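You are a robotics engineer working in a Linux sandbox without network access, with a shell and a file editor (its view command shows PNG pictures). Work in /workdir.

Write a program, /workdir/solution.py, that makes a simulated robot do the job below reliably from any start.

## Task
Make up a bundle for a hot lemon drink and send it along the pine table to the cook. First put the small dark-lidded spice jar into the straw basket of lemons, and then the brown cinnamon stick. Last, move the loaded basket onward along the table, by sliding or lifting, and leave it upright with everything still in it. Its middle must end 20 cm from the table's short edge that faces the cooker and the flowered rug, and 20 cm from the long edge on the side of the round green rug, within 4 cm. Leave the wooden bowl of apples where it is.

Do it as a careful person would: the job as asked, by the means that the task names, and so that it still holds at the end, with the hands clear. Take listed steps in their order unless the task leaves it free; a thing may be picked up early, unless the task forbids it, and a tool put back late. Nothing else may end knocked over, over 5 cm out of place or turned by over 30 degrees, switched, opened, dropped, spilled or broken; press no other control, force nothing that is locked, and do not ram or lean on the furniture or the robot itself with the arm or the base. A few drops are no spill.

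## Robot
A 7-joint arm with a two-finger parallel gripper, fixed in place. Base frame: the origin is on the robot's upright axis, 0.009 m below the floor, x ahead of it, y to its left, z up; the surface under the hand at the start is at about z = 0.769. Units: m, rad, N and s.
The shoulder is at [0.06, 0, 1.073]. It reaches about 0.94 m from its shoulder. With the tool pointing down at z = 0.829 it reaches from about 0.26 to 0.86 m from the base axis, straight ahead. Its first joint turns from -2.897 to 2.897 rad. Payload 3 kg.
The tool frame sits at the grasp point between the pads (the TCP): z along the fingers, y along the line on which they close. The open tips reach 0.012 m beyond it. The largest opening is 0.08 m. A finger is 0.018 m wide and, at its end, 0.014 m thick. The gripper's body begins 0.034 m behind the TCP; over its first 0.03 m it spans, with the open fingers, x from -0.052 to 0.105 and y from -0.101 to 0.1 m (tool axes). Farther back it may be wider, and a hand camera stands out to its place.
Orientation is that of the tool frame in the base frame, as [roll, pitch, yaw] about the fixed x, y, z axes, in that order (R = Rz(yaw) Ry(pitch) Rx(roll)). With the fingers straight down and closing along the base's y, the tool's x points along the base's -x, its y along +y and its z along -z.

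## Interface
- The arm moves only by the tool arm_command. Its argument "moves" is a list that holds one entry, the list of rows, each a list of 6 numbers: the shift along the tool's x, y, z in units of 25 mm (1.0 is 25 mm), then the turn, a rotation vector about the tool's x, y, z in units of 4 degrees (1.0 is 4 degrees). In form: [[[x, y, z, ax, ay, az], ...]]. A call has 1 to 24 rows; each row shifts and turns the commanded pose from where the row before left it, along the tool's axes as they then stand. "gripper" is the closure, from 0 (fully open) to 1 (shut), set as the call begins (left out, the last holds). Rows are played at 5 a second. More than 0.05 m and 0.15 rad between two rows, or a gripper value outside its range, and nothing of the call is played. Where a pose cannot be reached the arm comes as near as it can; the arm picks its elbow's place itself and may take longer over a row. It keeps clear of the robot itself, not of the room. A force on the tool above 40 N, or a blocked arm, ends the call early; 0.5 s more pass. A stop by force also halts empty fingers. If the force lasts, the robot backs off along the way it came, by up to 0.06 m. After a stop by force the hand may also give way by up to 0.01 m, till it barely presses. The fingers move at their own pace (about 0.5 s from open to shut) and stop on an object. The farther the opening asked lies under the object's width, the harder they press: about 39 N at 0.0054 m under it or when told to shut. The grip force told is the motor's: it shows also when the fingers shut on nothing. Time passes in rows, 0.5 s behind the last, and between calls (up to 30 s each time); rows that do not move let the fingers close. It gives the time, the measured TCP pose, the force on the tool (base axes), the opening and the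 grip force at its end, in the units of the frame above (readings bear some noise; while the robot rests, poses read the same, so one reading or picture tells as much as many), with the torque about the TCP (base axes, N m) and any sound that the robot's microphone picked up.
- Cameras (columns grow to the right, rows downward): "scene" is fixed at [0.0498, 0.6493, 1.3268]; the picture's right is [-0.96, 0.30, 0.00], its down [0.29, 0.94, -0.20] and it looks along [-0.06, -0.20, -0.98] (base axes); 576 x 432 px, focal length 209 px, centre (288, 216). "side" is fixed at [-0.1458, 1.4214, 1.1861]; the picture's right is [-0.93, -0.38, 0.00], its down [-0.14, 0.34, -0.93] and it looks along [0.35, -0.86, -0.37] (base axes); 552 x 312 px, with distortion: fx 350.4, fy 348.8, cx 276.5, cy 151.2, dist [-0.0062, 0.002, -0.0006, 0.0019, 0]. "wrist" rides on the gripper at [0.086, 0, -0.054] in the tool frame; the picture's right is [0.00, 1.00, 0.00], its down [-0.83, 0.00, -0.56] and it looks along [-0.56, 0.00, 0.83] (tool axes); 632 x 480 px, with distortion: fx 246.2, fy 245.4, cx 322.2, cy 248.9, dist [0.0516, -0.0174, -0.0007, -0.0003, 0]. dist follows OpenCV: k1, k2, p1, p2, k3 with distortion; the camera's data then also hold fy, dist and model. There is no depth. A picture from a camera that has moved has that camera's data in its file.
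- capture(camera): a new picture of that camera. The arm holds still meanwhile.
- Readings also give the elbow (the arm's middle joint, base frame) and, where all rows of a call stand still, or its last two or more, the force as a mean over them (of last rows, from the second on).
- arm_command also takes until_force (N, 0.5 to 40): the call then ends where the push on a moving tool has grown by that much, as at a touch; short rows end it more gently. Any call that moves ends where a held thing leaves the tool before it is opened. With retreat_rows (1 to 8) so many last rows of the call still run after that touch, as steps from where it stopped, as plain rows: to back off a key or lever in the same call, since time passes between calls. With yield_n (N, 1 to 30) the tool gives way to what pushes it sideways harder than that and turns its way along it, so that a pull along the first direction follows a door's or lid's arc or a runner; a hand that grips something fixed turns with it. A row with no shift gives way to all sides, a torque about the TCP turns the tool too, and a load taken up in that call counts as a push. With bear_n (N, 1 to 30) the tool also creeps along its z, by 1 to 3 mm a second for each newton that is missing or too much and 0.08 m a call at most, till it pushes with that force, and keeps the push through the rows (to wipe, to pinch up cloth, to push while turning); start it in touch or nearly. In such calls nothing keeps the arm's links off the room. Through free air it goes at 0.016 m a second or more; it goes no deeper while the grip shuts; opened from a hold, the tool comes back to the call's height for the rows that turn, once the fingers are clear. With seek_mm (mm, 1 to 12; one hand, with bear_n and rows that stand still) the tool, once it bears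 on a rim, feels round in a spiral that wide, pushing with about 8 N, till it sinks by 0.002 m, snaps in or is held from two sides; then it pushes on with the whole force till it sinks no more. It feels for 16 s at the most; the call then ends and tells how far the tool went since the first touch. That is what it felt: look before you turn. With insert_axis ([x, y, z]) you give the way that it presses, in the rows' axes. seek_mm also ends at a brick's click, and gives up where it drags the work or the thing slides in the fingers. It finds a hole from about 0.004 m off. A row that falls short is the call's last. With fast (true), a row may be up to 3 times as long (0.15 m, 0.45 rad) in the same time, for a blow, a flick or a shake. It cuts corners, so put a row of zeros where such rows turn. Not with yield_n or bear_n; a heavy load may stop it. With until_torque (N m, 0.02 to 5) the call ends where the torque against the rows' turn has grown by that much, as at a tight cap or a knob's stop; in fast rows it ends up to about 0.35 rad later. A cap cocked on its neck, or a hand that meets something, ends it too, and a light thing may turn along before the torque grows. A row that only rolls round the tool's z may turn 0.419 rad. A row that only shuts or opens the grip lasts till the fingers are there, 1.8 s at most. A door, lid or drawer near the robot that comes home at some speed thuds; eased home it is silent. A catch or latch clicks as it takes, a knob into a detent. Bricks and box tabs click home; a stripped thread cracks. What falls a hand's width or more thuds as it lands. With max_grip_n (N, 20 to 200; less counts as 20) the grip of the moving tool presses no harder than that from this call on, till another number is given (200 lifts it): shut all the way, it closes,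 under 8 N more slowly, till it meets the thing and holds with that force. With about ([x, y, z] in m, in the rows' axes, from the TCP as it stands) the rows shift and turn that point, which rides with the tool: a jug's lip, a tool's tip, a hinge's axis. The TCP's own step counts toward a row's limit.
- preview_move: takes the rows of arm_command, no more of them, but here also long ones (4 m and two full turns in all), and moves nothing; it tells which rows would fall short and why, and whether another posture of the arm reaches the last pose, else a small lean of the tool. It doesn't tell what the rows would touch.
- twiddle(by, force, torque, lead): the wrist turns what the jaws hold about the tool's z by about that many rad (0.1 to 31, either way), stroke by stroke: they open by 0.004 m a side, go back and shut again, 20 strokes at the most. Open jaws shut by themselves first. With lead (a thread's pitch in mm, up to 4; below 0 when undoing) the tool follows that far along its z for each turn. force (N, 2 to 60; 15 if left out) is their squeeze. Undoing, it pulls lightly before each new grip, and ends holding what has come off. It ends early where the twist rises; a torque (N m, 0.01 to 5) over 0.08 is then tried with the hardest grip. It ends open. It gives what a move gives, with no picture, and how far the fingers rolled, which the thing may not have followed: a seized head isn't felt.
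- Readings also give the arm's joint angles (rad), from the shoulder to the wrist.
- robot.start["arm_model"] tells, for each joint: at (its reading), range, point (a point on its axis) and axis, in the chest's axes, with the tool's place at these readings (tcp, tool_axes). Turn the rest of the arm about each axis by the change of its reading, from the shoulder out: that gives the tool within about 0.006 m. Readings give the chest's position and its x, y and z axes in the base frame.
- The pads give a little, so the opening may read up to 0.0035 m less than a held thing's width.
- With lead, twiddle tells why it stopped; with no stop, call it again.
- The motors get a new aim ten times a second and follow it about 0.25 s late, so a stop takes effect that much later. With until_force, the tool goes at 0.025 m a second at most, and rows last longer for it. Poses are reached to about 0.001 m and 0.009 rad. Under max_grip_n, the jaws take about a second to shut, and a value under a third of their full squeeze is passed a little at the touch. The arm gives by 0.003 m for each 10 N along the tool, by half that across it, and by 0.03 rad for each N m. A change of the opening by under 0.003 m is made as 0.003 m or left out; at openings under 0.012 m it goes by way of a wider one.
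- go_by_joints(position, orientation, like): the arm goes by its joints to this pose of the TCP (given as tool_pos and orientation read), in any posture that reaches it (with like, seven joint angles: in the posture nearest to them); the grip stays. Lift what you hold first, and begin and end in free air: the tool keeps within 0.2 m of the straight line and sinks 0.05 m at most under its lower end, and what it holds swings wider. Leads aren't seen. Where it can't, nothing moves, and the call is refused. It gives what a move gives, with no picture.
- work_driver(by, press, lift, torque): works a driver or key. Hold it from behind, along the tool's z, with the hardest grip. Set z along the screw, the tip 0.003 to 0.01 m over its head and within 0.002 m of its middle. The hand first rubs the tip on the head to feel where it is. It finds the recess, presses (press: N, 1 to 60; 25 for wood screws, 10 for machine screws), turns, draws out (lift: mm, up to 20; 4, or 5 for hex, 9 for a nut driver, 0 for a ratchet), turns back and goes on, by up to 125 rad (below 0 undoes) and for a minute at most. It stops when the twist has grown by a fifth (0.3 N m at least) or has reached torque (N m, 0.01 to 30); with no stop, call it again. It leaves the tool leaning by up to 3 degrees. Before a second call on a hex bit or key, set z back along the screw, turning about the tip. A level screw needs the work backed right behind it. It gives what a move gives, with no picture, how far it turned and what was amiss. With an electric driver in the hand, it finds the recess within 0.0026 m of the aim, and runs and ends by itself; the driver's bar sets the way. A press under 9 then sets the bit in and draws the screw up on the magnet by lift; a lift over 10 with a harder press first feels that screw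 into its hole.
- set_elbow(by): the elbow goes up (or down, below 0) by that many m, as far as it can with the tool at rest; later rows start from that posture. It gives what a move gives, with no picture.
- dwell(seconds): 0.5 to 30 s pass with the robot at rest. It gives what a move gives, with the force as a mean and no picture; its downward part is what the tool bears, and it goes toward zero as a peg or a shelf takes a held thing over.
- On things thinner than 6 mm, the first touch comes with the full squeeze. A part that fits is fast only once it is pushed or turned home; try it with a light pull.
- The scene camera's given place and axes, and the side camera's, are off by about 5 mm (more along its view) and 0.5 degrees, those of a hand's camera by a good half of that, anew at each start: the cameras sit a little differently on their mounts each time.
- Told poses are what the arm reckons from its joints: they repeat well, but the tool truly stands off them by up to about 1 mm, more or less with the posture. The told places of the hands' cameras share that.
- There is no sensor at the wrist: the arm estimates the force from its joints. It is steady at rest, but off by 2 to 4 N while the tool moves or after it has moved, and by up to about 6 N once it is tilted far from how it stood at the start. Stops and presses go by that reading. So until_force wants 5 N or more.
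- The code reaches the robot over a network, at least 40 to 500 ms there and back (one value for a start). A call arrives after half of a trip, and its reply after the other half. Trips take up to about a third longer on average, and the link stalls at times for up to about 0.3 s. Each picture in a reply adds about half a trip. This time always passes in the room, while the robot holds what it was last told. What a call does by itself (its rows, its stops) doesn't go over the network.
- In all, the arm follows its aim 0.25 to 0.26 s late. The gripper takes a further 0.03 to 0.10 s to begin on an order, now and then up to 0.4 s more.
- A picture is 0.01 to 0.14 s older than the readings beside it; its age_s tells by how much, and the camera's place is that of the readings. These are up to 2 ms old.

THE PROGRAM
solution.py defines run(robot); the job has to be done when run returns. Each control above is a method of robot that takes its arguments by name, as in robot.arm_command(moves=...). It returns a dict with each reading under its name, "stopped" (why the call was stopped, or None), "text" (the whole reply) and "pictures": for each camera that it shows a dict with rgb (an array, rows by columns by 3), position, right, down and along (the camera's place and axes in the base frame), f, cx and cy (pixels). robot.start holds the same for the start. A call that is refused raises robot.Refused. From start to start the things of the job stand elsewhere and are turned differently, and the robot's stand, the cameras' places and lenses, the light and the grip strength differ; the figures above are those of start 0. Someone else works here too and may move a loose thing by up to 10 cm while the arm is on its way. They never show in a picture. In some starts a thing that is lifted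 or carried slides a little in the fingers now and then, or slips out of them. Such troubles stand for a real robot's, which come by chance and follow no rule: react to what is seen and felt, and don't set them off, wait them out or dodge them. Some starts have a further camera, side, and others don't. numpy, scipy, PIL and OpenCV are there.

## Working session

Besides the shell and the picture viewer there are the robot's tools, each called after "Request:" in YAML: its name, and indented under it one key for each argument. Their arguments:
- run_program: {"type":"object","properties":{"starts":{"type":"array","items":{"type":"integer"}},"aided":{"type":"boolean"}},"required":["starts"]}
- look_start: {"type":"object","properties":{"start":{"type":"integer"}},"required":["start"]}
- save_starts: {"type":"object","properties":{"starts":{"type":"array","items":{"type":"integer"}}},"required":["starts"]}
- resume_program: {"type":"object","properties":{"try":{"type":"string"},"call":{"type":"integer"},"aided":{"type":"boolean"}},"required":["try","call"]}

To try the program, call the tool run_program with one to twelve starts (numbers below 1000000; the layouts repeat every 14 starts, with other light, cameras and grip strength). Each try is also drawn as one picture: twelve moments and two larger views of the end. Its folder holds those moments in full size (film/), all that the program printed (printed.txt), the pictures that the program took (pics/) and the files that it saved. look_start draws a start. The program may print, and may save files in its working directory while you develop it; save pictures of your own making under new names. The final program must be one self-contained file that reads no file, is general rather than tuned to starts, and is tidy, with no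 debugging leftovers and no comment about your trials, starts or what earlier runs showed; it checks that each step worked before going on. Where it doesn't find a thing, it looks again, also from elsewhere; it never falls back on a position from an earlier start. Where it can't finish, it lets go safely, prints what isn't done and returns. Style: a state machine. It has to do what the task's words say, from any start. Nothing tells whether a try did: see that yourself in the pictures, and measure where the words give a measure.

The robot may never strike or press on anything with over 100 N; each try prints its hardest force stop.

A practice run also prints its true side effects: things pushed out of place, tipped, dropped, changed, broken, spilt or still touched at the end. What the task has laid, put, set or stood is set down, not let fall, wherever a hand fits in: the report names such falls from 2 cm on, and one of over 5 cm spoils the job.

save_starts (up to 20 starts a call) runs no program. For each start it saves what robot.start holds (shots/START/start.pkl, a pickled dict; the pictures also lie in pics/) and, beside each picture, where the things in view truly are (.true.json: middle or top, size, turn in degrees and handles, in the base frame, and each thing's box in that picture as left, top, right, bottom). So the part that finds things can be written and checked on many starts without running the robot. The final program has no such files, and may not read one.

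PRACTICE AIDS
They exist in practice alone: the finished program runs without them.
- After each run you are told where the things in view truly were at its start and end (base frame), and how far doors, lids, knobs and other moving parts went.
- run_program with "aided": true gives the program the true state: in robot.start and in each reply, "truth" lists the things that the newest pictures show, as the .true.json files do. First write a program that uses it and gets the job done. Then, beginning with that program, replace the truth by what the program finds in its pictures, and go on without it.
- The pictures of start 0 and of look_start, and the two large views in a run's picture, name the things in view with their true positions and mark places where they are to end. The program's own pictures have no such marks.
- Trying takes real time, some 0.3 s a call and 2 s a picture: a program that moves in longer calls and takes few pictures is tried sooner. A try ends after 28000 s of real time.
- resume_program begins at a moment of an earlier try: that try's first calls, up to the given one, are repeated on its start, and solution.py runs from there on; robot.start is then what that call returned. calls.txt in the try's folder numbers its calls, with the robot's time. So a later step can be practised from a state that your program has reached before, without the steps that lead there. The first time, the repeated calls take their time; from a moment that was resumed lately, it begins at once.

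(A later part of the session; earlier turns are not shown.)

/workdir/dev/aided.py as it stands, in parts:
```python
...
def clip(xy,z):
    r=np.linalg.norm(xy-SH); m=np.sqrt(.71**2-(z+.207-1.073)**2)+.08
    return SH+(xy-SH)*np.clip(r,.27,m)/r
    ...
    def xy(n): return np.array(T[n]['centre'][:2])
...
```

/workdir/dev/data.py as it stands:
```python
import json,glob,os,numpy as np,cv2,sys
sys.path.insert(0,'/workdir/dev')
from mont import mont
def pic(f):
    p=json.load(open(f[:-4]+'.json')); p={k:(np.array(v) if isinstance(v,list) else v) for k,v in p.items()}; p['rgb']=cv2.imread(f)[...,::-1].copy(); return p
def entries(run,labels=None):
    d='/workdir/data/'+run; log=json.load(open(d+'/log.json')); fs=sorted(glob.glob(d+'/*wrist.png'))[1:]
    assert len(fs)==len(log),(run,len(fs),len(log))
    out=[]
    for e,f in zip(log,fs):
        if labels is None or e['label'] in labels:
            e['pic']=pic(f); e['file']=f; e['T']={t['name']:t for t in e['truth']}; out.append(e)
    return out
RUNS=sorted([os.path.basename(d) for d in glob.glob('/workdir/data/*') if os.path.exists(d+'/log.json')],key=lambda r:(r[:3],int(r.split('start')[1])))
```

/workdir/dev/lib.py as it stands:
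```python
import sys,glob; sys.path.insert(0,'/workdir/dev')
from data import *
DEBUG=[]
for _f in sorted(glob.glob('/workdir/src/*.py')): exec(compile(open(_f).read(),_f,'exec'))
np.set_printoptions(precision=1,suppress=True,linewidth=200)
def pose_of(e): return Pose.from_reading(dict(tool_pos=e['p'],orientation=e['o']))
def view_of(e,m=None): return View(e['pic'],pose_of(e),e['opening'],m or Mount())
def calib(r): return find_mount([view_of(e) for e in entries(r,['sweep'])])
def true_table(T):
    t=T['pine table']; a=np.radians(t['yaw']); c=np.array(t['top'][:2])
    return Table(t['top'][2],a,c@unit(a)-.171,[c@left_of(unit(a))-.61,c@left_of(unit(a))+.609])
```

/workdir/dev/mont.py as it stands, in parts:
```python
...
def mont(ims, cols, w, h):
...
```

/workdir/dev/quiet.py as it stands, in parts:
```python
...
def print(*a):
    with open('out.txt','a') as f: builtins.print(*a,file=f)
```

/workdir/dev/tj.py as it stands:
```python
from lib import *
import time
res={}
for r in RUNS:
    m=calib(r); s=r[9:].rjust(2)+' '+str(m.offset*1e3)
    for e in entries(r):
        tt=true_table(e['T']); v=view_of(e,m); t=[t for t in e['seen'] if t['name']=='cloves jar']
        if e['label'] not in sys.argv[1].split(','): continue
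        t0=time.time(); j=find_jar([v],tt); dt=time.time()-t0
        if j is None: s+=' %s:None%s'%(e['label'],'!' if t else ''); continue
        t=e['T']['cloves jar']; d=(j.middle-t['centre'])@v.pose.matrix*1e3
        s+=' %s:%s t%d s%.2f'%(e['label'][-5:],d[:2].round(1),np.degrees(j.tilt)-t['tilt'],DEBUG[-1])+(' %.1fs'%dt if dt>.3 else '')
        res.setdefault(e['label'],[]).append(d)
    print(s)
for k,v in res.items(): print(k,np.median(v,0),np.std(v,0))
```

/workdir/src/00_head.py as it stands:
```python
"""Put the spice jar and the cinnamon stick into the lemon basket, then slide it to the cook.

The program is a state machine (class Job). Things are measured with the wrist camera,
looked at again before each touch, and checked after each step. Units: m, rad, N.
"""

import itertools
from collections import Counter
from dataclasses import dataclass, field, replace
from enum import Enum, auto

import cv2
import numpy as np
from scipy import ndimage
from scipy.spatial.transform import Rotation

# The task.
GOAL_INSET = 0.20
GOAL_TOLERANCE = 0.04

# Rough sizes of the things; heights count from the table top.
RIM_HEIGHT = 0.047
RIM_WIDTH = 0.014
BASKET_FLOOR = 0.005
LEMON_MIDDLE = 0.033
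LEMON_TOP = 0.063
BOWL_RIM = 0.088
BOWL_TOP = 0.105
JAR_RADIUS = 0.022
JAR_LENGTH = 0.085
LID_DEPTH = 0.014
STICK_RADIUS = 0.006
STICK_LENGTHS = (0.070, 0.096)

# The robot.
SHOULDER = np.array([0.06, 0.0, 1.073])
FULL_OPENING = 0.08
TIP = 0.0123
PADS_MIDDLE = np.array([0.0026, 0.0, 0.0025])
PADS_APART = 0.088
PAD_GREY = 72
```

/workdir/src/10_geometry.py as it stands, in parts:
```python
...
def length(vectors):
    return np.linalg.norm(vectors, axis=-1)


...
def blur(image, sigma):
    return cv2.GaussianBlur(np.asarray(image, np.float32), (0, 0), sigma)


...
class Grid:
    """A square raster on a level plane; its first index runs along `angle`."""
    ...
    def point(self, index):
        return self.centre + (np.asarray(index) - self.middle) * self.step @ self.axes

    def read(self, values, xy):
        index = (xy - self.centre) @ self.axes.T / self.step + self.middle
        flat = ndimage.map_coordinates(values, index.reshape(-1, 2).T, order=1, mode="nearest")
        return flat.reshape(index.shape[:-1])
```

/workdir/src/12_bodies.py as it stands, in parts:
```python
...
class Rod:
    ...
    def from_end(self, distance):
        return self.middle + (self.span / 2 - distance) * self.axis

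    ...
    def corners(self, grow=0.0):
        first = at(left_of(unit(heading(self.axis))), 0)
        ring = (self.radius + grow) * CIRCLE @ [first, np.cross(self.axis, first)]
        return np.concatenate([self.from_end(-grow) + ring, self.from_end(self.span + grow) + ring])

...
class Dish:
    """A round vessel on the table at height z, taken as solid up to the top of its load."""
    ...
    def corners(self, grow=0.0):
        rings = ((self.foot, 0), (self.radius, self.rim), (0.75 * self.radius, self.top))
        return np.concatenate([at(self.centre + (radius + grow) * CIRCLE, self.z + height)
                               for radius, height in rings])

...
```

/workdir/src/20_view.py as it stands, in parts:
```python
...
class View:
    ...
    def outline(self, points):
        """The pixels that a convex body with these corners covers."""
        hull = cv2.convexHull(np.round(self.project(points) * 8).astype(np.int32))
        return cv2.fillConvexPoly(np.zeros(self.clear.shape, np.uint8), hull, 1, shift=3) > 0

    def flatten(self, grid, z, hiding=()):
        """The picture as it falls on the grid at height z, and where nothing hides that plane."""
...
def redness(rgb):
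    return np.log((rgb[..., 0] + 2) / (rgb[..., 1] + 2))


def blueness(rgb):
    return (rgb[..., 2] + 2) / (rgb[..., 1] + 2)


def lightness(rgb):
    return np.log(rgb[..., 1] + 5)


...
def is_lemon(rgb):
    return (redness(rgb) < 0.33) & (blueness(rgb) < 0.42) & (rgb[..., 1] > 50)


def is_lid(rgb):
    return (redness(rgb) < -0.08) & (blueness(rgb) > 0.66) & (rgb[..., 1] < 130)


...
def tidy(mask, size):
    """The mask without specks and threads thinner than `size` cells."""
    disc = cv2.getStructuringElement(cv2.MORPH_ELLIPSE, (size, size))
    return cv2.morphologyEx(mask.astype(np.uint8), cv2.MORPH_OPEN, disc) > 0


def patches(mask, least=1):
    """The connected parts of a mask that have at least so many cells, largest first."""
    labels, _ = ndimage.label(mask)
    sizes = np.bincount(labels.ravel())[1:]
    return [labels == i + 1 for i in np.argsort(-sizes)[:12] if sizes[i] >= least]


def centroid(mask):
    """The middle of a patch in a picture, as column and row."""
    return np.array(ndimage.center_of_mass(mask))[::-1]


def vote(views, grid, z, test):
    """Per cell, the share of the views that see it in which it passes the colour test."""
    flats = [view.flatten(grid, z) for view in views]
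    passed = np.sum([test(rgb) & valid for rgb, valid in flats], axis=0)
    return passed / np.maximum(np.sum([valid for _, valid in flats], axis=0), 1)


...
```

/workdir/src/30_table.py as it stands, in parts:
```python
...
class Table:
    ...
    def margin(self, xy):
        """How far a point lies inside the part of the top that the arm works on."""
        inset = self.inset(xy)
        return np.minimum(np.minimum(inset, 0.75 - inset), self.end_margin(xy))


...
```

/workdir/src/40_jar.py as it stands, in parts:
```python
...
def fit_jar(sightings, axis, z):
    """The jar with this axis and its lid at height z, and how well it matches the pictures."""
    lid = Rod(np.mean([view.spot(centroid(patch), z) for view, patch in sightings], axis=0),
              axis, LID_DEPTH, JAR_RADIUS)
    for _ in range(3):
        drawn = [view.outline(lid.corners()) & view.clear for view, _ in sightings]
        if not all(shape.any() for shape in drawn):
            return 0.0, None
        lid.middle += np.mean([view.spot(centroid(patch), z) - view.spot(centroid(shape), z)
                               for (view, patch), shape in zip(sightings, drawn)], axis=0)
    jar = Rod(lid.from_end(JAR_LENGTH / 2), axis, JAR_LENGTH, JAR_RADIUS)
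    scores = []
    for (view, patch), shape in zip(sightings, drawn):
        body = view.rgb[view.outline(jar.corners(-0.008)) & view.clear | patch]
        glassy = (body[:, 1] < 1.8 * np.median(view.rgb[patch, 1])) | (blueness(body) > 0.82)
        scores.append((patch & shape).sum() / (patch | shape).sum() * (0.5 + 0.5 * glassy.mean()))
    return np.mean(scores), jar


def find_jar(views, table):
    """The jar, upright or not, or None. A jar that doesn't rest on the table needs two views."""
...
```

View /workdir/tmp/a.png

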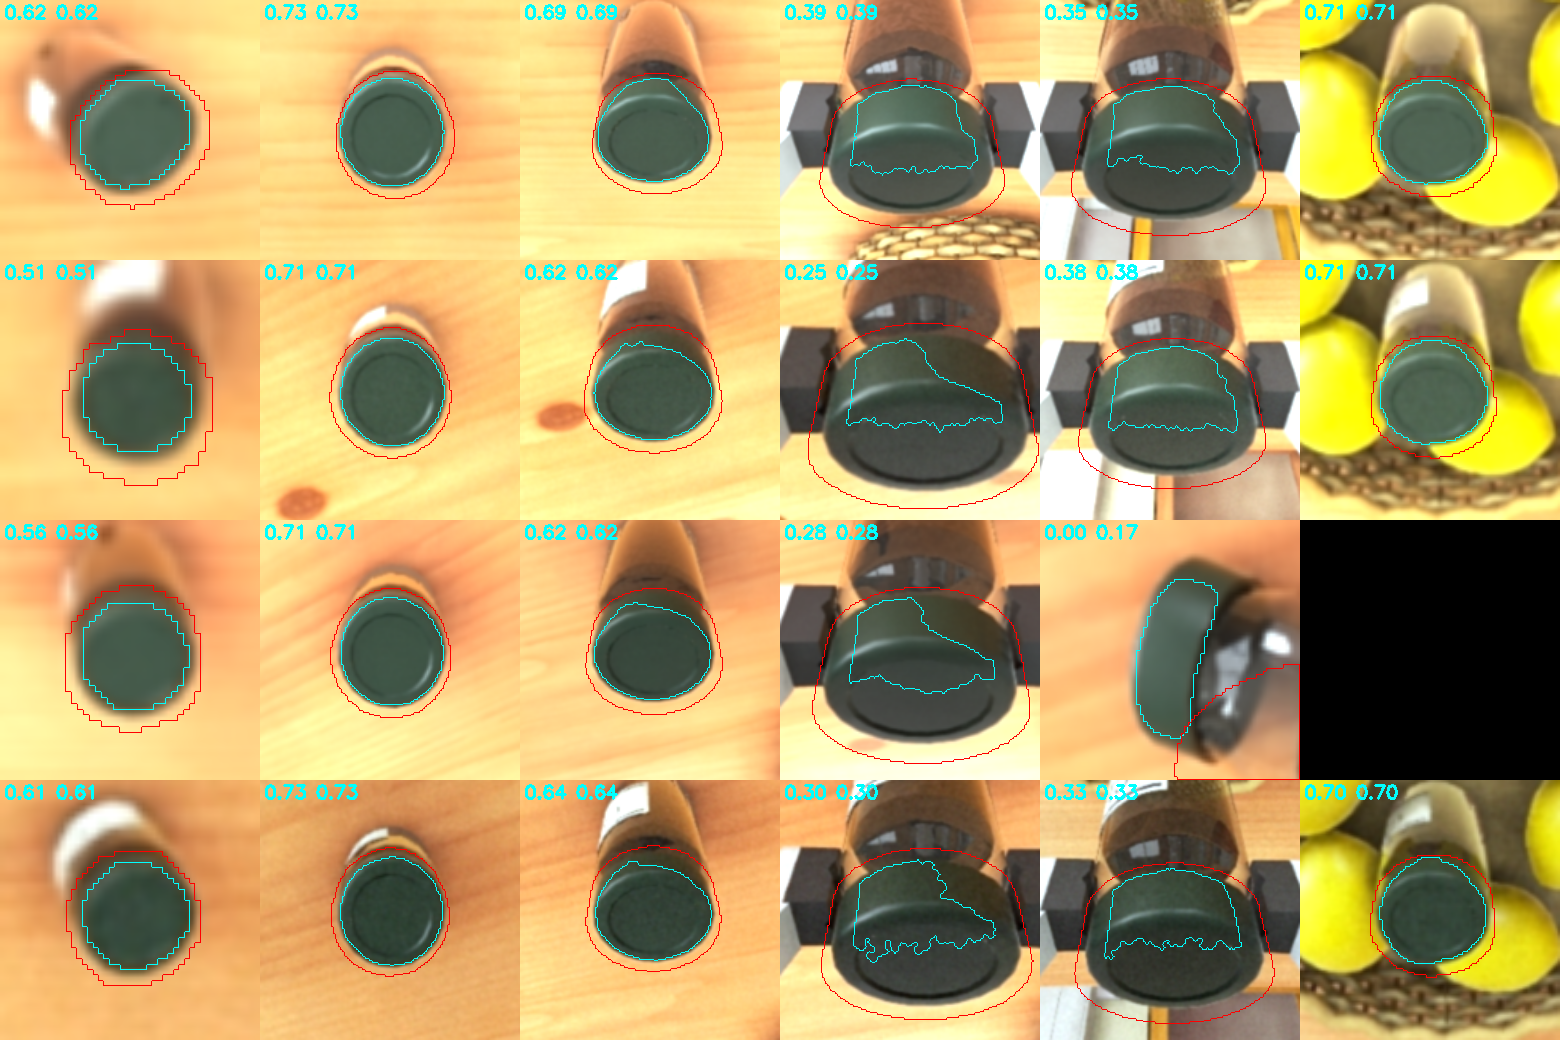

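```bash
cd /workdir && sed -i 's/(redness(rgb) < -0.08) \& (blueness(rgb) > 0.66)/(redness(rgb) < -0.06) \& (blueness(rgb) > 0.55)/' src/20_view.py && sed -i 's/axis, LID_DEPTH, JAR_RADIUS)/axis, LID_DEPTH, LID_RADIUS)/; s/view.outline(lid.corners())/view.outline(lid.corners(-0.001))/' src/40_jar.py && sed -i 's/^LID_DEPTH = 0.014/LID_RADIUS = 0.0205\nLID_DEPTH = 0.015/' src/00_head.py && python dev/tj.py jar,jar_hover,jar_grip && python dev/tj.py survey,basket_jarheld,stick | cut -c1-260
```

```text
 0 [ 0.4 -0.9 -0.9] jar:[ 1.1 -1.3] t0 s0.93 hover:[ 0.6 -1.5] t0 s0.89 _grip:[ 7.1 -2. ] t0 s0.63 0.4s
 8 [ 1.7 -0.8  1.3] jar:[2.7 0.6] t0 s0.89 hover:[3.  0.3] t0 s0.82 _grip:[-37.    5.3] t90 s0.64 0.3s
 1 [-2.7  3.3  1.1] jar:[ 0.3 -1.5] t0 s0.92 hover:[ 0.  -1.6] t0 s0.87 _grip:[ 3.1 -0. ] t0 s0.75
 2 [ 0.1 -1.9 -0.7] jar:[1.1 0.8] t0 s0.92 hover:[ 0.5 -0.1] t0 s0.88 _grip:[2.1 0.8] t0 s0.81
 3 [-0.6  0.2  0.2] jar:[0.5 0.5] t0 s0.91 hover:[-1.5 -0.4] t0 s0.81 _grip:[-45.6   1.5] t90 s0.58 0.3s
 4 [ 2.  -2.3  1.1] jar:[-0.6  0.3] t0 s0.89 hover:[-2.1  5.6] t-1 s0.86 hover:[0.8 0.5] t0 s0.87 hover:[1.3 0.2] t0 s0.88 _grip:[-42.8  -1.5] t89 s0.59 0.3s
 5 [-2.   0.9 -2.3] jar:[1.2 0.7] t0 s0.91 hover:[0.2 0.3] t0 s0.81 _grip:[-40.7   4.1] t90 s0.59 0.3s
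 6 [ 1.9  1.7 -2. ] jar:[0.8 0.3] t0 s0.91 hover:[-80.   50.8] t90 s0.80 0.4s hover:[-0.6 -0.5] t0 s0.81 hover:[-0.4 -0.7] t0 s0.82 _grip:[-43.6   1.9] t90 s0.62 0.4s
 7 [-0.1 -0.1  1. ] jar:[ 0.8 -1. ] t0 s0.90 hover:[ 0.1 -1.1] t0 s0.82 _grip:[-47.6   2.1] t90 s0.58 0.3s
 9 [-3.2  0.5  0.6] jar:[ 0.2 -0.2] t0 s0.91 hover:[-0.5 -0.6] t0 s0.85 _grip:[6.2 0.1] t0 s0.52 0.3s
10 [-0.7  0.4 -0.9] jar:[ 2.4 -0. ] t0 s0.92 hover:[2.5 0.1] t0 s0.86 _grip:[3.7 0.4] t0 s0.85
12 [ 0.1 -3.5 -2.3] jar:[0.7 0.5] t0 s0.92 hover:[-0.5 -0.3] t0 s0.83 _grip:[-45.1   1.8] t90 s0.56
13 [-2.6  3.   3.5] jar:[0.4 0.3] t0 s0.93 hover:[ 0.6 -0. ] t0 s0.87 _grip:[-40.8   0.4] t90 s0.58
14 [ 1.3  1.6 -0.2] jar:[ 1.5 -0.9] t0 s0.93 hover:[ 1.8 -0.9] t0 s0.90 _grip:[ 2.9 -0.3] t0 s0.90
jar [0.8 0.3 0.5] [0.8 0.8 0.5]
jar_hover [ 0.2 -0.2  0.5] [18.4 11.7  4.8]
jar_grip [-38.8   0.6  19.9] [23.5  1.9 10. ]
 0 [ 0.4 -0.9 -0.9] urvey:[-13.3 -23.6] t90 s0.82 0.3s urvey:[ 1.6 -1.7] t0 s0.79 urvey:[ 1.7 -2. ] t0 s0.78 basket_jarheld:None! stick:None!
 8 [ 1.7 -0.8  1.3] urvey:[ -2.1 -14.1] t90 s0.79 urvey:[ 2.8 -0.4] t0 s0.67 urvey:[ 0.9 -2.7] t90 s0.85 basket_jarheld:None! stick:[-108.6    3.7] t90 s0.62
 1 [-2.7  3.3  1.1] urvey:[-12.9 -25.6] t90 s0.79 0.3s urvey:[1.6 1.2] t90 s0.81 urvey:[ 0.4 -5.1] t0 s0.73 basket_jarheld:None! stick:None!
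 2 [ 0.1 -1.9 -0.7] urvey:[ -8.7 -19.4] t90 s0.71 0.3s urvey:[2.3 3.4] t90 s0.83 0.3s urvey:[-0.8  4.8] t90 s0.89 basket_jarheld:None! stick:[ 1.2 -0.3] t0 s0.84
 3 [-0.6  0.2  0.2] survey:None! urvey:[-12.9 -10.4] t90 s0.75 urvey:[8.3 4.5] t90 s0.73 basket_jarheld:None! stick:None!
 4 [ 2.  -2.3  1.1] urvey:[-2.  -6.3] t90 s0.91 urvey:[-1.5 -0.2] t0 s0.71 urvey:[-1.4 -2.6] t0 s0.75 basket_jarheld:None! stick:[-10.9 -11. ] t0 s0.77
 5 [-2.   0.9 -2.3] urvey:[-14.7 -37.9] t90 s0.60 urvey:[-7.9 -4. ] t90 s0.87 urvey:[8.8 7.7] t90 s0.73 basket_jarheld:None! stick:[ -70.1 -140.6] t90 s0.79
 6 [ 1.9  1.7 -2. ] urvey:[ -13.7 -111.8] t90 s0.75 urvey:[-0.4 -6.8] t90 s0.92 urvey:[1.3 0.4] t0 s0.74 basket_jarheld:None! stick:[ 70.2 -46.6] t0 s0.56 0.3s
 7 [-0.1 -0.1  1. ] urvey:[-19.8 -46.7] t90 s0.58 0.3s urvey:[ -6.7 -12.6] t90 s0.79 0.3s urvey:[5.3 0.3] t90 s0.76 0.3s basket_jarheld:None! stick:None!
 9 [-3.2  0.5  0.6] urvey:[ -9.7 -21.2] t90 s0.79 0.3s urvey:[5.8 0.5] t90 s0.75 0.3s urvey:[0.5 2.3] t90 s0.85 0.4s basket_jarheld:None! stick:None!
10 [-0.7  0.4 -0.9] urvey:[ 2.8 -2.2] t0 s0.73 urvey:[ 3.  -3.1] t0 s0.76 urvey:[ 2.8 -7.1] t0 s0.73 basket_jarheld:None! stick:[-2.9 -7.2] t0 s0.74
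12 [ 0.1 -3.5 -2.3] urvey:[ -6.1 -28.3] t90 s0.71 0.3s urvey:[0.9 4.6] t90 s0.89 0.3s urvey:[1.  0.5] t0 s0.79 basket_jarheld:None! stick:None!
13 [-2.6  3.   3.5] urvey:[ 1.8 -0.1] t0 s0.73 urvey:[ 1.1 -1. ] t0 s0.77 urvey:[ 2.1 -2.1] t0 s0.77 basket_jarheld:None! stick:[-5.9 -0.9] t0 s0.90
14 [ 1.3  1.6 -0.2] urvey:[ 3.  -5.4] t0 s0.75 urvey:[ 2.7 -3.1] t0 s0.80 urvey:[ 2.9 -4.6] t0 s0.79 rheld:[-155.9  -60.3] t90 s0.42 stick:None!
survey [ 0.9 -2.7 20. ] [ 6.6 19.9 10.3]
stick [-5.9 -7.2  4.5] [52.8 48.2 10.3]
basket_jarheld [-155.9  -60.3  150.3] [0. 0. 0.]
```

```bash
cd /workdir && cat > src/45_basket.py <<'E'
# ------------------------------------------------------------------ the basket and the bowl


@dataclass
class Basket(Dish):
    """`free` tells for each cell of `grid` how far the nearest lemon is."""

    grid: Grid = None
    free: np.ndarray = None

    def from_lemons(self, xy):
        return self.grid.read(self.free, xy)

    def room(self, xy):
        """The radius of the free disc around a point of the basket's floor."""
        return np.minimum(self.from_lemons(xy), self.foot - length(xy - self.centre))

    def holds(self, thing):
        return (thing is not None
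                and length(thing.middle[:2] - self.centre) < self.radius - RIM_WIDTH)


def densest(views, table, test, height, radius):
    """The cells of a colour in the disc over the table that has most of them, or None."""
    grid = Grid(table.point(0.35, np.mean(table.ends)), np.ptp(table.ends) / 2, 0.004, table.angle)
    mask = tidy(vote(views, grid, table.z + height, test) > 0.6, 3) & (table.margin(grid.xy) > 0)
    density = blur(mask, 0.7 * radius / grid.step)
    cells, middle = grid.xy[mask], grid.xy.reshape(-1, 2)[density.argmax()]
    cells = cells[length(cells - middle) < 1.4 * radius]
    return cells if len(cells) * grid.step**2 > 0.25 * radius**2 else None


def find_bowl(views, table):
    cells = densest(views, table, is_teak, BOWL_RIM, BOWL_RADIUS)
    if cells is None:
        return None
    radius = np.percentile(length(cells - cells.mean(axis=0)), 90) / 0.95
    return Dish(cells.mean(axis=0), table.z, radius, 0.6 * radius, BOWL_RIM, BOWL_TOP)


def fit_rim(views, table, centre, radii):
    """The ring that is pale against the dark wall within and the redder wood without."""
    grid = Grid(centre, 0.21, 0.0015)
    flats = [view.flatten(grid, table.z + RIM_HEIGHT) for view in views]
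    count = np.sum([valid for _, valid in flats], axis=0)
    rgb = np.sum([rgb * valid[..., None] for rgb, valid in flats], axis=0)
    rgb = blur(np.where(count[..., None], rgb / np.maximum(count, 1)[..., None], np.nan), 1.2)
    pale, red = lightness(rgb) - 2 * np.maximum(0.5 - blueness(rgb), 0), redness(rgb)
    for half, step in ((0.048, 0.004), (0.004, 0.0008)):
        centres = Grid(centre, half, step).xy.reshape(-1, 1, 1, 2)
        inner, rim, outer = (centres + (radii[:, None, None] + share * RIM_WIDTH) * CIRCLE
                             for share in (-1.4, -0.6, 0.2))
        contrast = (np.clip(grid.read(pale, rim) - grid.read(pale, inner), -0.1, 0.6)
                    + np.clip(2 * (grid.read(red, outer) - grid.read(red, rim)), -0.1, 0.3))
        score = np.nan_to_num(contrast, nan=0.15).mean(axis=-1)
        i, j = np.unravel_index(score.argmax(), score.shape)
        centre, radius = centres[i, 0, 0], radii[j]
    return score[i, j], centre, radius


def find_basket(views, table, jar=None):
    """The basket and the gaps between its lemons, or None. What no view shows counts as taken."""
    cells = densest(views, table, is_lemon, LEMON_MIDDLE, 0.8 * BASKET_RADIUS)
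    if cells is None:
        return None
    middle = np.array(cv2.minEnclosingCircle(cells.astype(np.float32))[0])
    score, centre, radius = fit_rim(views, table, middle, BASKET_RADIUS * np.arange(0.88, 1.12, 0.01))
    DEBUG.append(score)
    if score < 0.25:
        return None
    grid = Grid(centre, radius + 0.01, 0.001)
    taken = length(grid.xy - centre) < radius - RIM_WIDTH
    for view in views:
        rgb, valid = view.flatten(grid, table.z + LEMON_MIDDLE, [jar] if jar else [])
        lemon = tidy(is_lemon(rgb) | ~valid, 5)
        taken &= ~tidy(~lemon, 13)
    free = ndimage.distance_transform_edt(~taken) - ndimage.distance_transform_edt(taken)
    return Basket(centre, table.z, radius, 0.82 * radius, RIM_HEIGHT, LEMON_TOP,
                  grid, free * grid.step)


E
sed -i 's/^RIM_HEIGHT = 0.047/BASKET_RADIUS = 0.12\nRIM_HEIGHT = 0.047/; s/^BOWL_RIM = /BOWL_RADIUS = 0.135\nBOWL_RIM = /' src/00_head.py
cat > dev/tb.py <<'E'
from lib import *
import time
res={}; ims=[]
for r in RUNS:
    m=calib(r); es=entries(r,['sweep','survey']); T=es[-1]['T']; tt=true_table(T); V=[view_of(e,m) for e in es]
    w=find_bowl(V,tt); t=[t for n,t in T.items() if 'bowl' in n][0]; b=find_basket(V,tt)
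    s=r[9:].rjust(2)+' bowl %s %.1f'%((w.centre-t['centre'][:2])*1e3,(w.radius-np.mean(t['size'][:2])/2)*1e3)+' far %s %.2f |'%(None if b is None else (b.centre-T['straw basket']['centre'][:2])*1e3,DEBUG[-1])
    for e in entries(r,sys.argv[1].split(',')):
        v=view_of(e,m); t=e['T']['straw basket']; j=find_jar([v],tt) if e['label'] in('basket_jar','basket_full','basket_moved') else None
        t0=time.time(); b=find_basket([v],tt,j); dt=time.time()-t0
        if b is None: s+=' %s:None %.2f'%(e['label'],DEBUG[-1]); continue
        d=np.r_[(at(b.centre-t['centre'][:2],0)@v.pose.matrix)[:2],b.radius-np.mean(t['size'][:2])/2]*1e3
        s+=' %s %.2f'%(d.round().astype(int),DEBUG[-1]); res.setdefault(e['label'],[]).append(d)
        if e['label']==sys.argv[2] and (not ims or ims[-1][0]!=r[9:]):
            im=np.clip(v.flatten(b.grid,tt.z+LEMON_MIDDLE)[0],0,255).astype(np.uint8); im[abs(b.free)<.0011]=[255,0,255]; im[abs(length(b.grid.xy-b.centre)-b.foot)<.0006]=[0,255,255]; ims.append((r[9:],im))
    print(s)
for k,v in res.items(): print(k,np.median(v,0),np.std(v,0))
print(dt)
cv2.imwrite('tmp/a.png',mont(ims,5,270,270)[...,::-1])
E
python dev/tb.py basket,basket_jar,basket_full,basket_moved basket_jar
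```

```text
 0 bowl [ -7.6 -26.7] -6.6 far [ 1.  -3.7] 0.65 | [ 0 -3  7] 0.69 [ 0 -2  8] 0.69 [ 0 -3  8] 0.70 [ 0 -3  8] 0.71 [ 0 -2  8] 0.78 [1 0 8] 0.76Traceback (most recent call last):
  File "/workdir/dev/tb.py", line 6, in <module>
    w=find_bowl(V,tt); t=[t for n,t in T.items() if 'bowl' in n][0]; b=find_basket(V,tt)
                         ~~~~~~~~~~~~~~~~~~~~~~~~~~~~~~~~~~~~~~~^^^
IndexError: list index out of range
```

View /workdir/tmp/a.png

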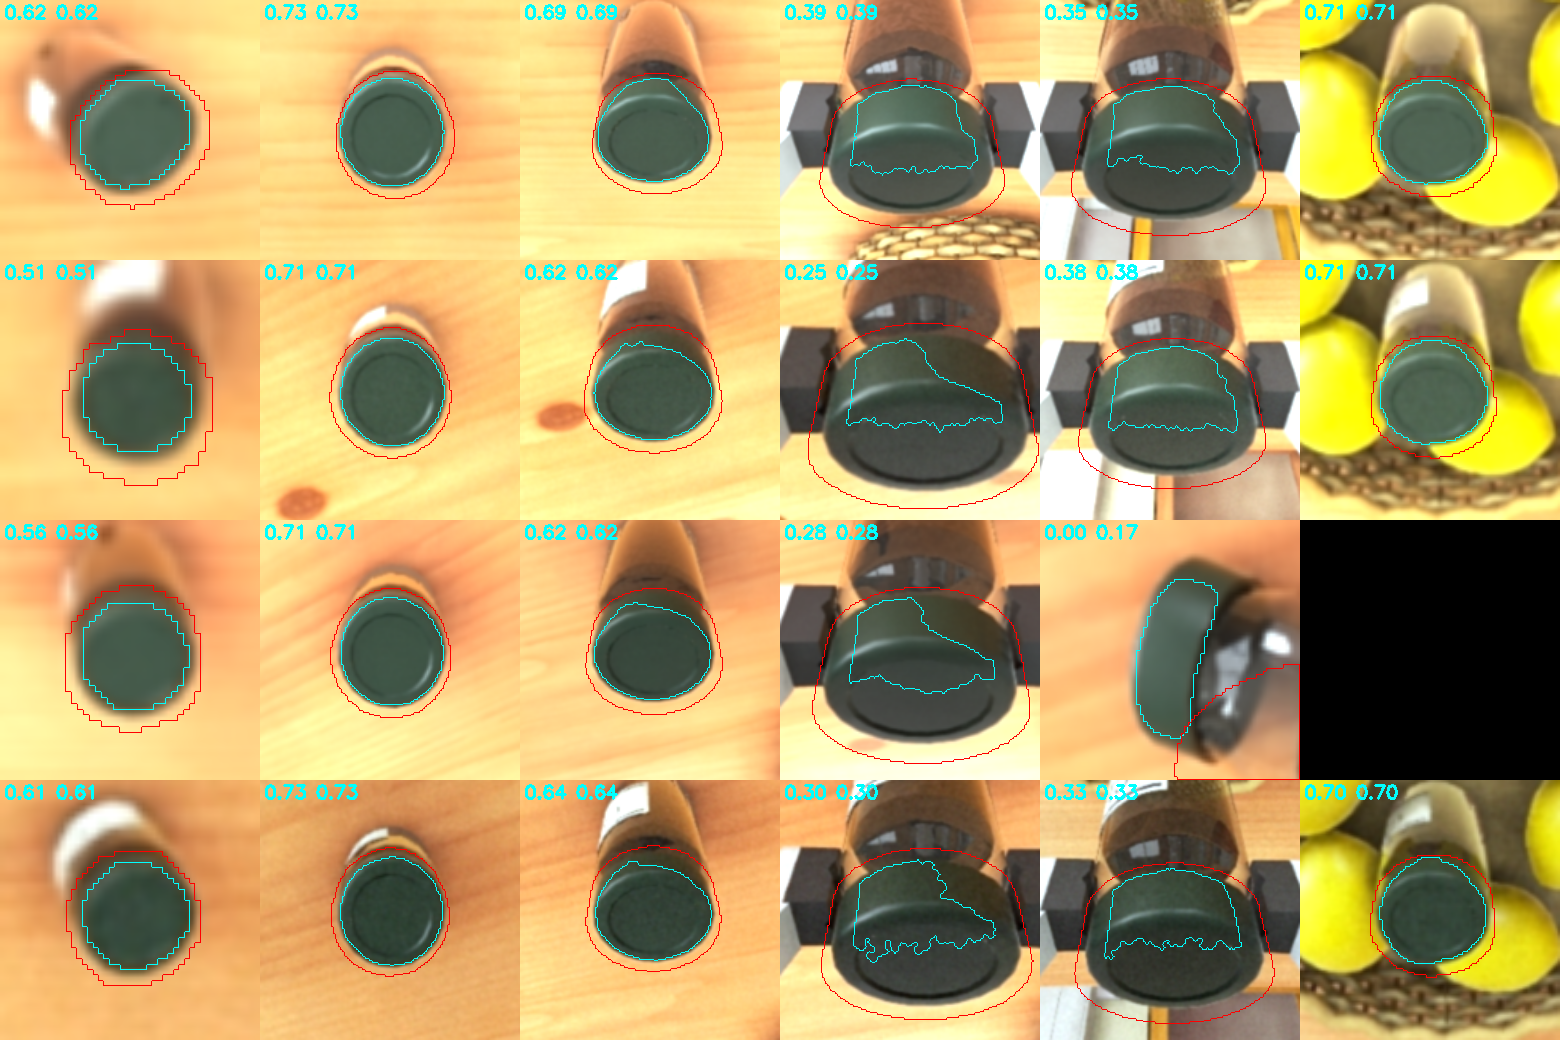

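```bash
cd /workdir && cat > src/40_jar.py <<'E'
# ------------------------------------------------------------------ the jar


def lid_patch(view, table):
    """The dark green patch of a lid's size that the view shows over the table, or None."""
    for patch in patches(tidy(is_lid(blur(view.rgb, 0.8)) & view.clear, 3), 30):
        spot = view.spot(centroid(patch), table.z + 0.06)
        area = patch.sum() * ((spot - view.position) @ view.axes[2] / view.focal[0]) ** 2
        if table.margin(spot[:2]) > -0.04 and 1e-4 < area < 0.01:
            return ndimage.binary_fill_holes(ndimage.binary_dilation(patch))
    return None


def lid_outline(view, jar):
    lid = Rod(jar.from_end(LID_DEPTH / 2), jar.axis, LID_DEPTH, LID_RADIUS)
    return view.outline(lid.corners(-0.001)) & view.clear


def crossing(sightings):
    """The point nearest to the rays through the patches, and how far the rays miss it."""
    rays = [view.rays(centroid(patch))[0] for view, patch in sightings]
    across = np.array([np.eye(3) - np.outer(ray, ray) / (ray @ ray) for ray in rays])
    aside = np.array([each @ view.position for each, (view, _) in zip(across, sightings)])
    point = np.linalg.lstsq(across.sum(axis=0), aside.sum(axis=0), rcond=None)[0]
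    return point, np.median(length(across @ point - aside))


def jar_match(sightings, jar):
    """From 0 to 1, how well the pictures show this lid and a dark or labelled body behind it."""
    scores = []
    for view, patch in sightings:
        lid = lid_outline(view, jar)
        body = view.rgb[view.outline(jar.corners(-0.008)) & view.clear | patch]
        filled = (body[:, 1] < 1.7 * np.median(view.rgb[patch, 1])) | (blueness(body) > 0.82)
        scores.append((patch & lid).sum() / (patch | lid).sum() * (1 + filled.mean()) / 2)
    return np.mean(scores)


def find_jar(views, table):
    """The jar, however it stands or lies, or None unless two views agree on its whole lid."""
    sightings = [(view, lid_patch(view, table)) for view in views]
    sightings = [(view, patch) for view, patch in sightings
                 if patch is not None and ndimage.binary_erosion(view.clear)[patch].all()]
    if len(sightings) < 2:
        return None
    lid, miss = crossing(sightings)
    height = lid[2] - table.z
    if miss > 0.025 * length(lid - views[0].position) or not 0.008 < height < 0.14:
        return None

    def jar_along(axis):
        return Rod(lid - (JAR_LENGTH - LID_DEPTH) / 2 * axis, axis, JAR_LENGTH, JAR_RADIUS)

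    if height > 0.8 * JAR_LENGTH and jar_match(sightings, jar_along(UP)) > 0.72:
        return jar_along(UP)
    tilts = [np.pi / 2] if height < JAR_RADIUS + 0.012 else np.arange(0, 2.2, 0.3)
    jars = [jar_along(at(np.sin(tilt) * way, np.cos(tilt))) for tilt in tilts
            for way in CIRCLE[::1 if len(tilts) == 1 else 3]]
    return max(jars, key=lambda jar: jar_match(sightings, jar))


def jar_stays(view, table, jar):
    """Whether the view shows the lid where it was found."""
    patch, lid = lid_patch(view, table), lid_outline(view, jar)
    if patch is None or not lid.any():
        return False
    depth = (jar.from_end(0) - view.position) @ view.axes[2]
    DEBUG.append(length(centroid(patch) - centroid(lid)) * depth / view.focal[0])
    return length(centroid(patch) - centroid(lid)) * depth / view.focal[0] < 0.005


E
cat > dev/tj.py <<'E'
from lib import *
import time
for r in RUNS:
    m=calib(r); s=r[9:].rjust(2)
    for ls in (['survey'],['jar','jar_hover'],['basket_jar','rim_hover']):
        es=entries(r,ls)[:3 if ls==['survey'] else 2]; e=es[-1]; tt=true_table(e['T']); t=e['T']['cloves jar']
        t0=time.time(); j=find_jar([view_of(e,m) for e in es],tt); dt=time.time()-t0
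        s+=' | None' if j is None else ' | %s t%d %.1fs'%((j.middle-t['centre'])*1e3,np.degrees(j.tilt)-t['tilt'],dt)
        if ls[0]=='jar' and j:
            for e in entries(r,['jar_hover','jar_grip']): s+=' %s %.1f'%(jar_stays(view_of(e,m),tt,j),DEBUG[-1]*1e3)
    print(s)
E
python dev/tj.py; sed -i "s/t=\[t for n,t in T.items() if 'bowl' in n\]\[0\]/t=dict(centre=tt.point(.397,tt.ends[1]-.511),size=[.274,.274])/" dev/tb.py; python dev/tb.py basket,basket_jar,basket_full,basket_moved basket_jar
```

```text
 0 | [-0.3 -2.6  0.2] t0 0.1s | [-0.3 -2.2  0.2] t0 0.0s True 0.5 True 4.1 | [-0.7 -2.4  0.2] t0 0.0s
 8 | [-2.4  0.9 -1.5] t0 0.5s | [-1.9  2.6 -0.1] t0 0.0s True 0.5 False 5.2 | [-1.5  2.1 -1. ] t0 0.0s
 1 | [-7.3 -2.5  2.5] t17 0.5s | [ 0.6 -1.8  0.9] t0 0.0s True 0.5 True 1.6 | [-0.4 -2.   0.4] t0 0.0s
 2 | [-11.8  -5.   -0.7] t17 0.5s | [-1.6 -1.3  0.6] t0 0.0s True 0.7 True 1.1 | None
 3 | [-21.8  -2.7   5.6] t34 0.3s | [-1.9 -0.7  2.8] t0 0.0s True 0.6 False 5.9 | [-1.5 -2.2  0.6] t0 0.0s
 4 | [ 1.7  0.4 -0.3] t0 0.1s | None | [-0.9 -1.   0.8] t0 0.0s
 5 | [-17.   12.5   6.2] t34 0.4s | [-2.1  0.9  1.2] t0 0.0s True 0.5 True 5.0 | [-2.7 -0.5 -0.8] t0 0.0s
 6 | [-8.6  7.8  1.1] t17 0.3s | None | None
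 7 | [-9.7 -3.8  2.8] t17 0.5s | [-0.8 -1.7  0.5] t0 0.0s True 0.4 True 4.3 | [-0.9 -2.4 -0.9] t0 0.0s
 9 | [-10.3   3.2   0.8] t17 0.5s | [-1.1 -0.5  0.8] t0 0.0s True 0.5 True 4.0 | [-1.5 -0.3  0. ] t0 0.0s
10 | [ 0.4 -3.6 -2.3] t0 0.1s | [-1.1 -2.7  0.2] t0 0.0s True 0.5 True 0.2 | [-2.6 -1.7  0.1] t0 0.0s
12 | [-6.2 10.3  0.4] t17 0.5s | [-1.7  0.5  2.5] t0 0.0s True 0.7 True 4.8 | [-2.9 -0.6  0.9] t0 0.0s
13 | [-0.7 -1.7 -0. ] t0 0.1s | [-0.4 -0.9  0.2] t0 0.0s True 0.5 False 5.7 | [-1.5 -2.1  1. ] t0 0.0s
14 | [ 0.6 -4.9  0.1] t0 0.1s | [-0.6 -2.  -1. ] t0 0.0s True 0.4 True 0.1 | [-1.3 -3.1  0.3] t0 0.0s
 0 bowl [ -7.1 -26.8] -6.6 far [ 1.  -3.7] 0.65 | [ 0 -3  7] 0.69 [ 0 -2  8] 0.69 [ 0 -3  8] 0.70 [ 0 -3  8] 0.71 [ 0 -2  8] 0.78 [1 0 8] 0.76
 8 bowl [-19.7  12.3] -3.9 far [-4.2  3. ] 0.64 | [ 2 -4  4] 0.73 [ 3 -5  4] 0.74 [ 4 -4  5] 0.75 [ 3 -5  4] 0.75 [ 1 -2  5] 0.82 [5 1 5] 0.78
 1 bowl [ -6.8 -24.7] -5.3 far [ 3.3 -5.4] 0.70 | [ 0 -5  5] 0.74 [-1 -5  6] 0.76 [-1 -4  7] 0.76 [ 0 -5  6] 0.77 [ 0 -2  6] 0.82 [1 0 6] 0.80
 2 bowl [ -8.3 -21.7] -3.0 far [-3.4 -4.9] 0.70 | [4 0 6] 0.78 [3 0 6] 0.79 [4 0 6] 0.80 [ 4 -1  6] 0.79 [3 0 6] 0.79 [4 0 6] 0.80
 3 bowl [-11.1 -23.4] -10.6 far [-3.4 -7.8] 0.67 | [ 4 -2  5] 0.75 [ 4 -2  6] 0.73 [ 4 -2  5] 0.76 [ 4 -2  6] 0.75 [ 4 -1  6] 0.81 [4 0 5] 0.83
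 4 bowl [ -5.7 -28.1] -1.4 far [ 3.2 -2.7] 0.64 | [-2 -3  9] 0.67 [-1 -2  9] 0.67 [-1 -3  9] 0.68 [-1 -3  9] 0.68 [ 0 -1  7] 0.77 [1 0 9] 0.75
 5 bowl [-28.5 -32.7] 1.7 far [-4.4 -5.5] 0.63 | [ 1 -2  6] 0.64 [ 2 -1  7] 0.64 [ 0 -2  6] 0.65 [ 1 -4  7] 0.66 [1 0 6] 0.74 [3 3 6] 0.64
 6 bowl [-23.9 -10.5] -7.6 far [-4.1 -2.1] 0.73 | [ 2 -3  6] 0.75 [ 2 -4  6] 0.73 [ 2 -3  6] 0.74 [ 1 -4  6] 0.73 [ 2 -2  5] 0.82 [5 1 6] 0.80
 7 bowl [ -8.  -20.2] -5.3 far [ 3.5 -5.5] 0.64 | [-1 -6  5] 0.67 [ 0 -5  7] 0.69 [-2 -5  8] 0.66 [ 0 -5  7] 0.70 [ 1 -2  7] 0.81 [-1 -5 11] 0.67
 9 bowl [-38.7 -43.2] -2.8 far None 0.13 | [ 1 -3  6] 0.73 [-1 -3  7] 0.73 [-1 -3  7] 0.74 [ 0 -3  6] 0.74 basket_moved:None 0.25 [-2  0  7] 0.71
10 bowl [ -9.6 -19.4] -5.0 far [-0.3 -8.5] 0.70 | [ 2 -3  6] 0.69 [ 3 -4  6] 0.72 [ 2 -3  7] 0.73 [ 2 -3  7] 0.74 [ 2 -1  7] 0.78 [3 2 7] 0.76
12 bowl [-21.7 -11. ] -11.2 far [-6.7 -1.6] 0.74 | [ 1 -1  5] 0.77 [5 1 5] 0.78 [ 2 -1  6] 0.78 [ 1 -1  5] 0.79 [3 0 5] 0.85 [4 2 5] 0.86
13 bowl [ -9.7 -22.4] -6.4 far [-2.5 -5.9] 0.67 | [ 2 -4  6] 0.74 [ 1 -3  6] 0.75 [ 1 -4  6] 0.76 [ 1 -3  6] 0.76 [ 1 -1  6] 0.83 [3 1 6] 0.81
14 bowl [  2.1 -49.2] -2.5 far [ 2.6 -6.7] 0.55 | [ 1 -4  7] 0.65 [ 1 -5  7] 0.65 [ 0 -4  7] 0.66 [ 2 -5  7] 0.66 [ 2 -2  7] 0.70 [1 1 8] 0.67
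basket [ 1.4 -3.1  6. ] [1.7 1.5 1.2]
basket_jar [ 0.5 -3.2  6.4] [2.  1.3 1.1]
basket_full [ 1.4 -3.2  6.1] [1.5 1.4 1.2]
basket_moved [ 1.8 -0.   6.1] [1.8 1.6 1.4]
0.20178556442260742
```

View /workdir/tmp/a.png

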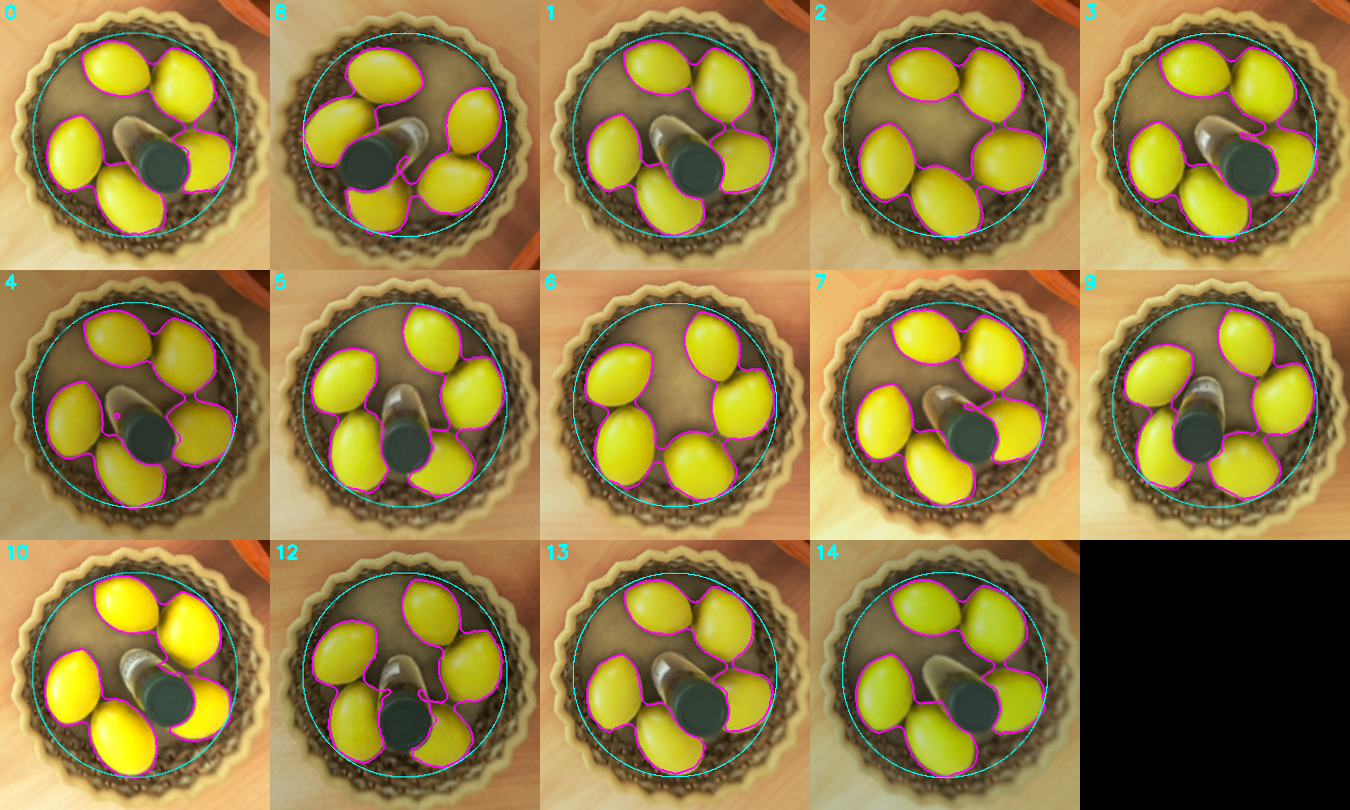

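```bash
cd /workdir && cat > dev/t7.py <<'E'
from lib import *
ims=[]
cm=lambda x,a,b:cv2.applyColorMap(np.clip((x-a)/(b-a)*255,0,255).astype(np.uint8),cv2.COLORMAP_TURBO)[...,::-1]
for r in [RUNS[i] for i in (0,4,5,6,7,9,11,13)]:
    m=calib(r); es=entries(r,['sweep','survey']); tt=true_table(es[-1]['T']); V=[view_of(e,m) for e in es]
    g=Grid(tt.point(.36,tt.ends[1]-.62),.32,.003,tt.angle); F=[v.flatten(g,tt.z+BOWL_RIM) for v in V]
    rgb=sum(a*b[...,None] for a,b in F)/np.maximum(sum(b for a,b in F),1)[...,None]
    ims+=[(r[9:],np.clip(rgb,0,255).astype(np.uint8)),('red 0..1.3',cm(redness(rgb),0,1.3)),('blue 0..1',cm(blueness(rgb),0,1))]
cv2.imwrite('tmp/a.png',mont(ims,6,250,250)[...,::-1])
E
python dev/t7.py
```

```text
(no output)
```

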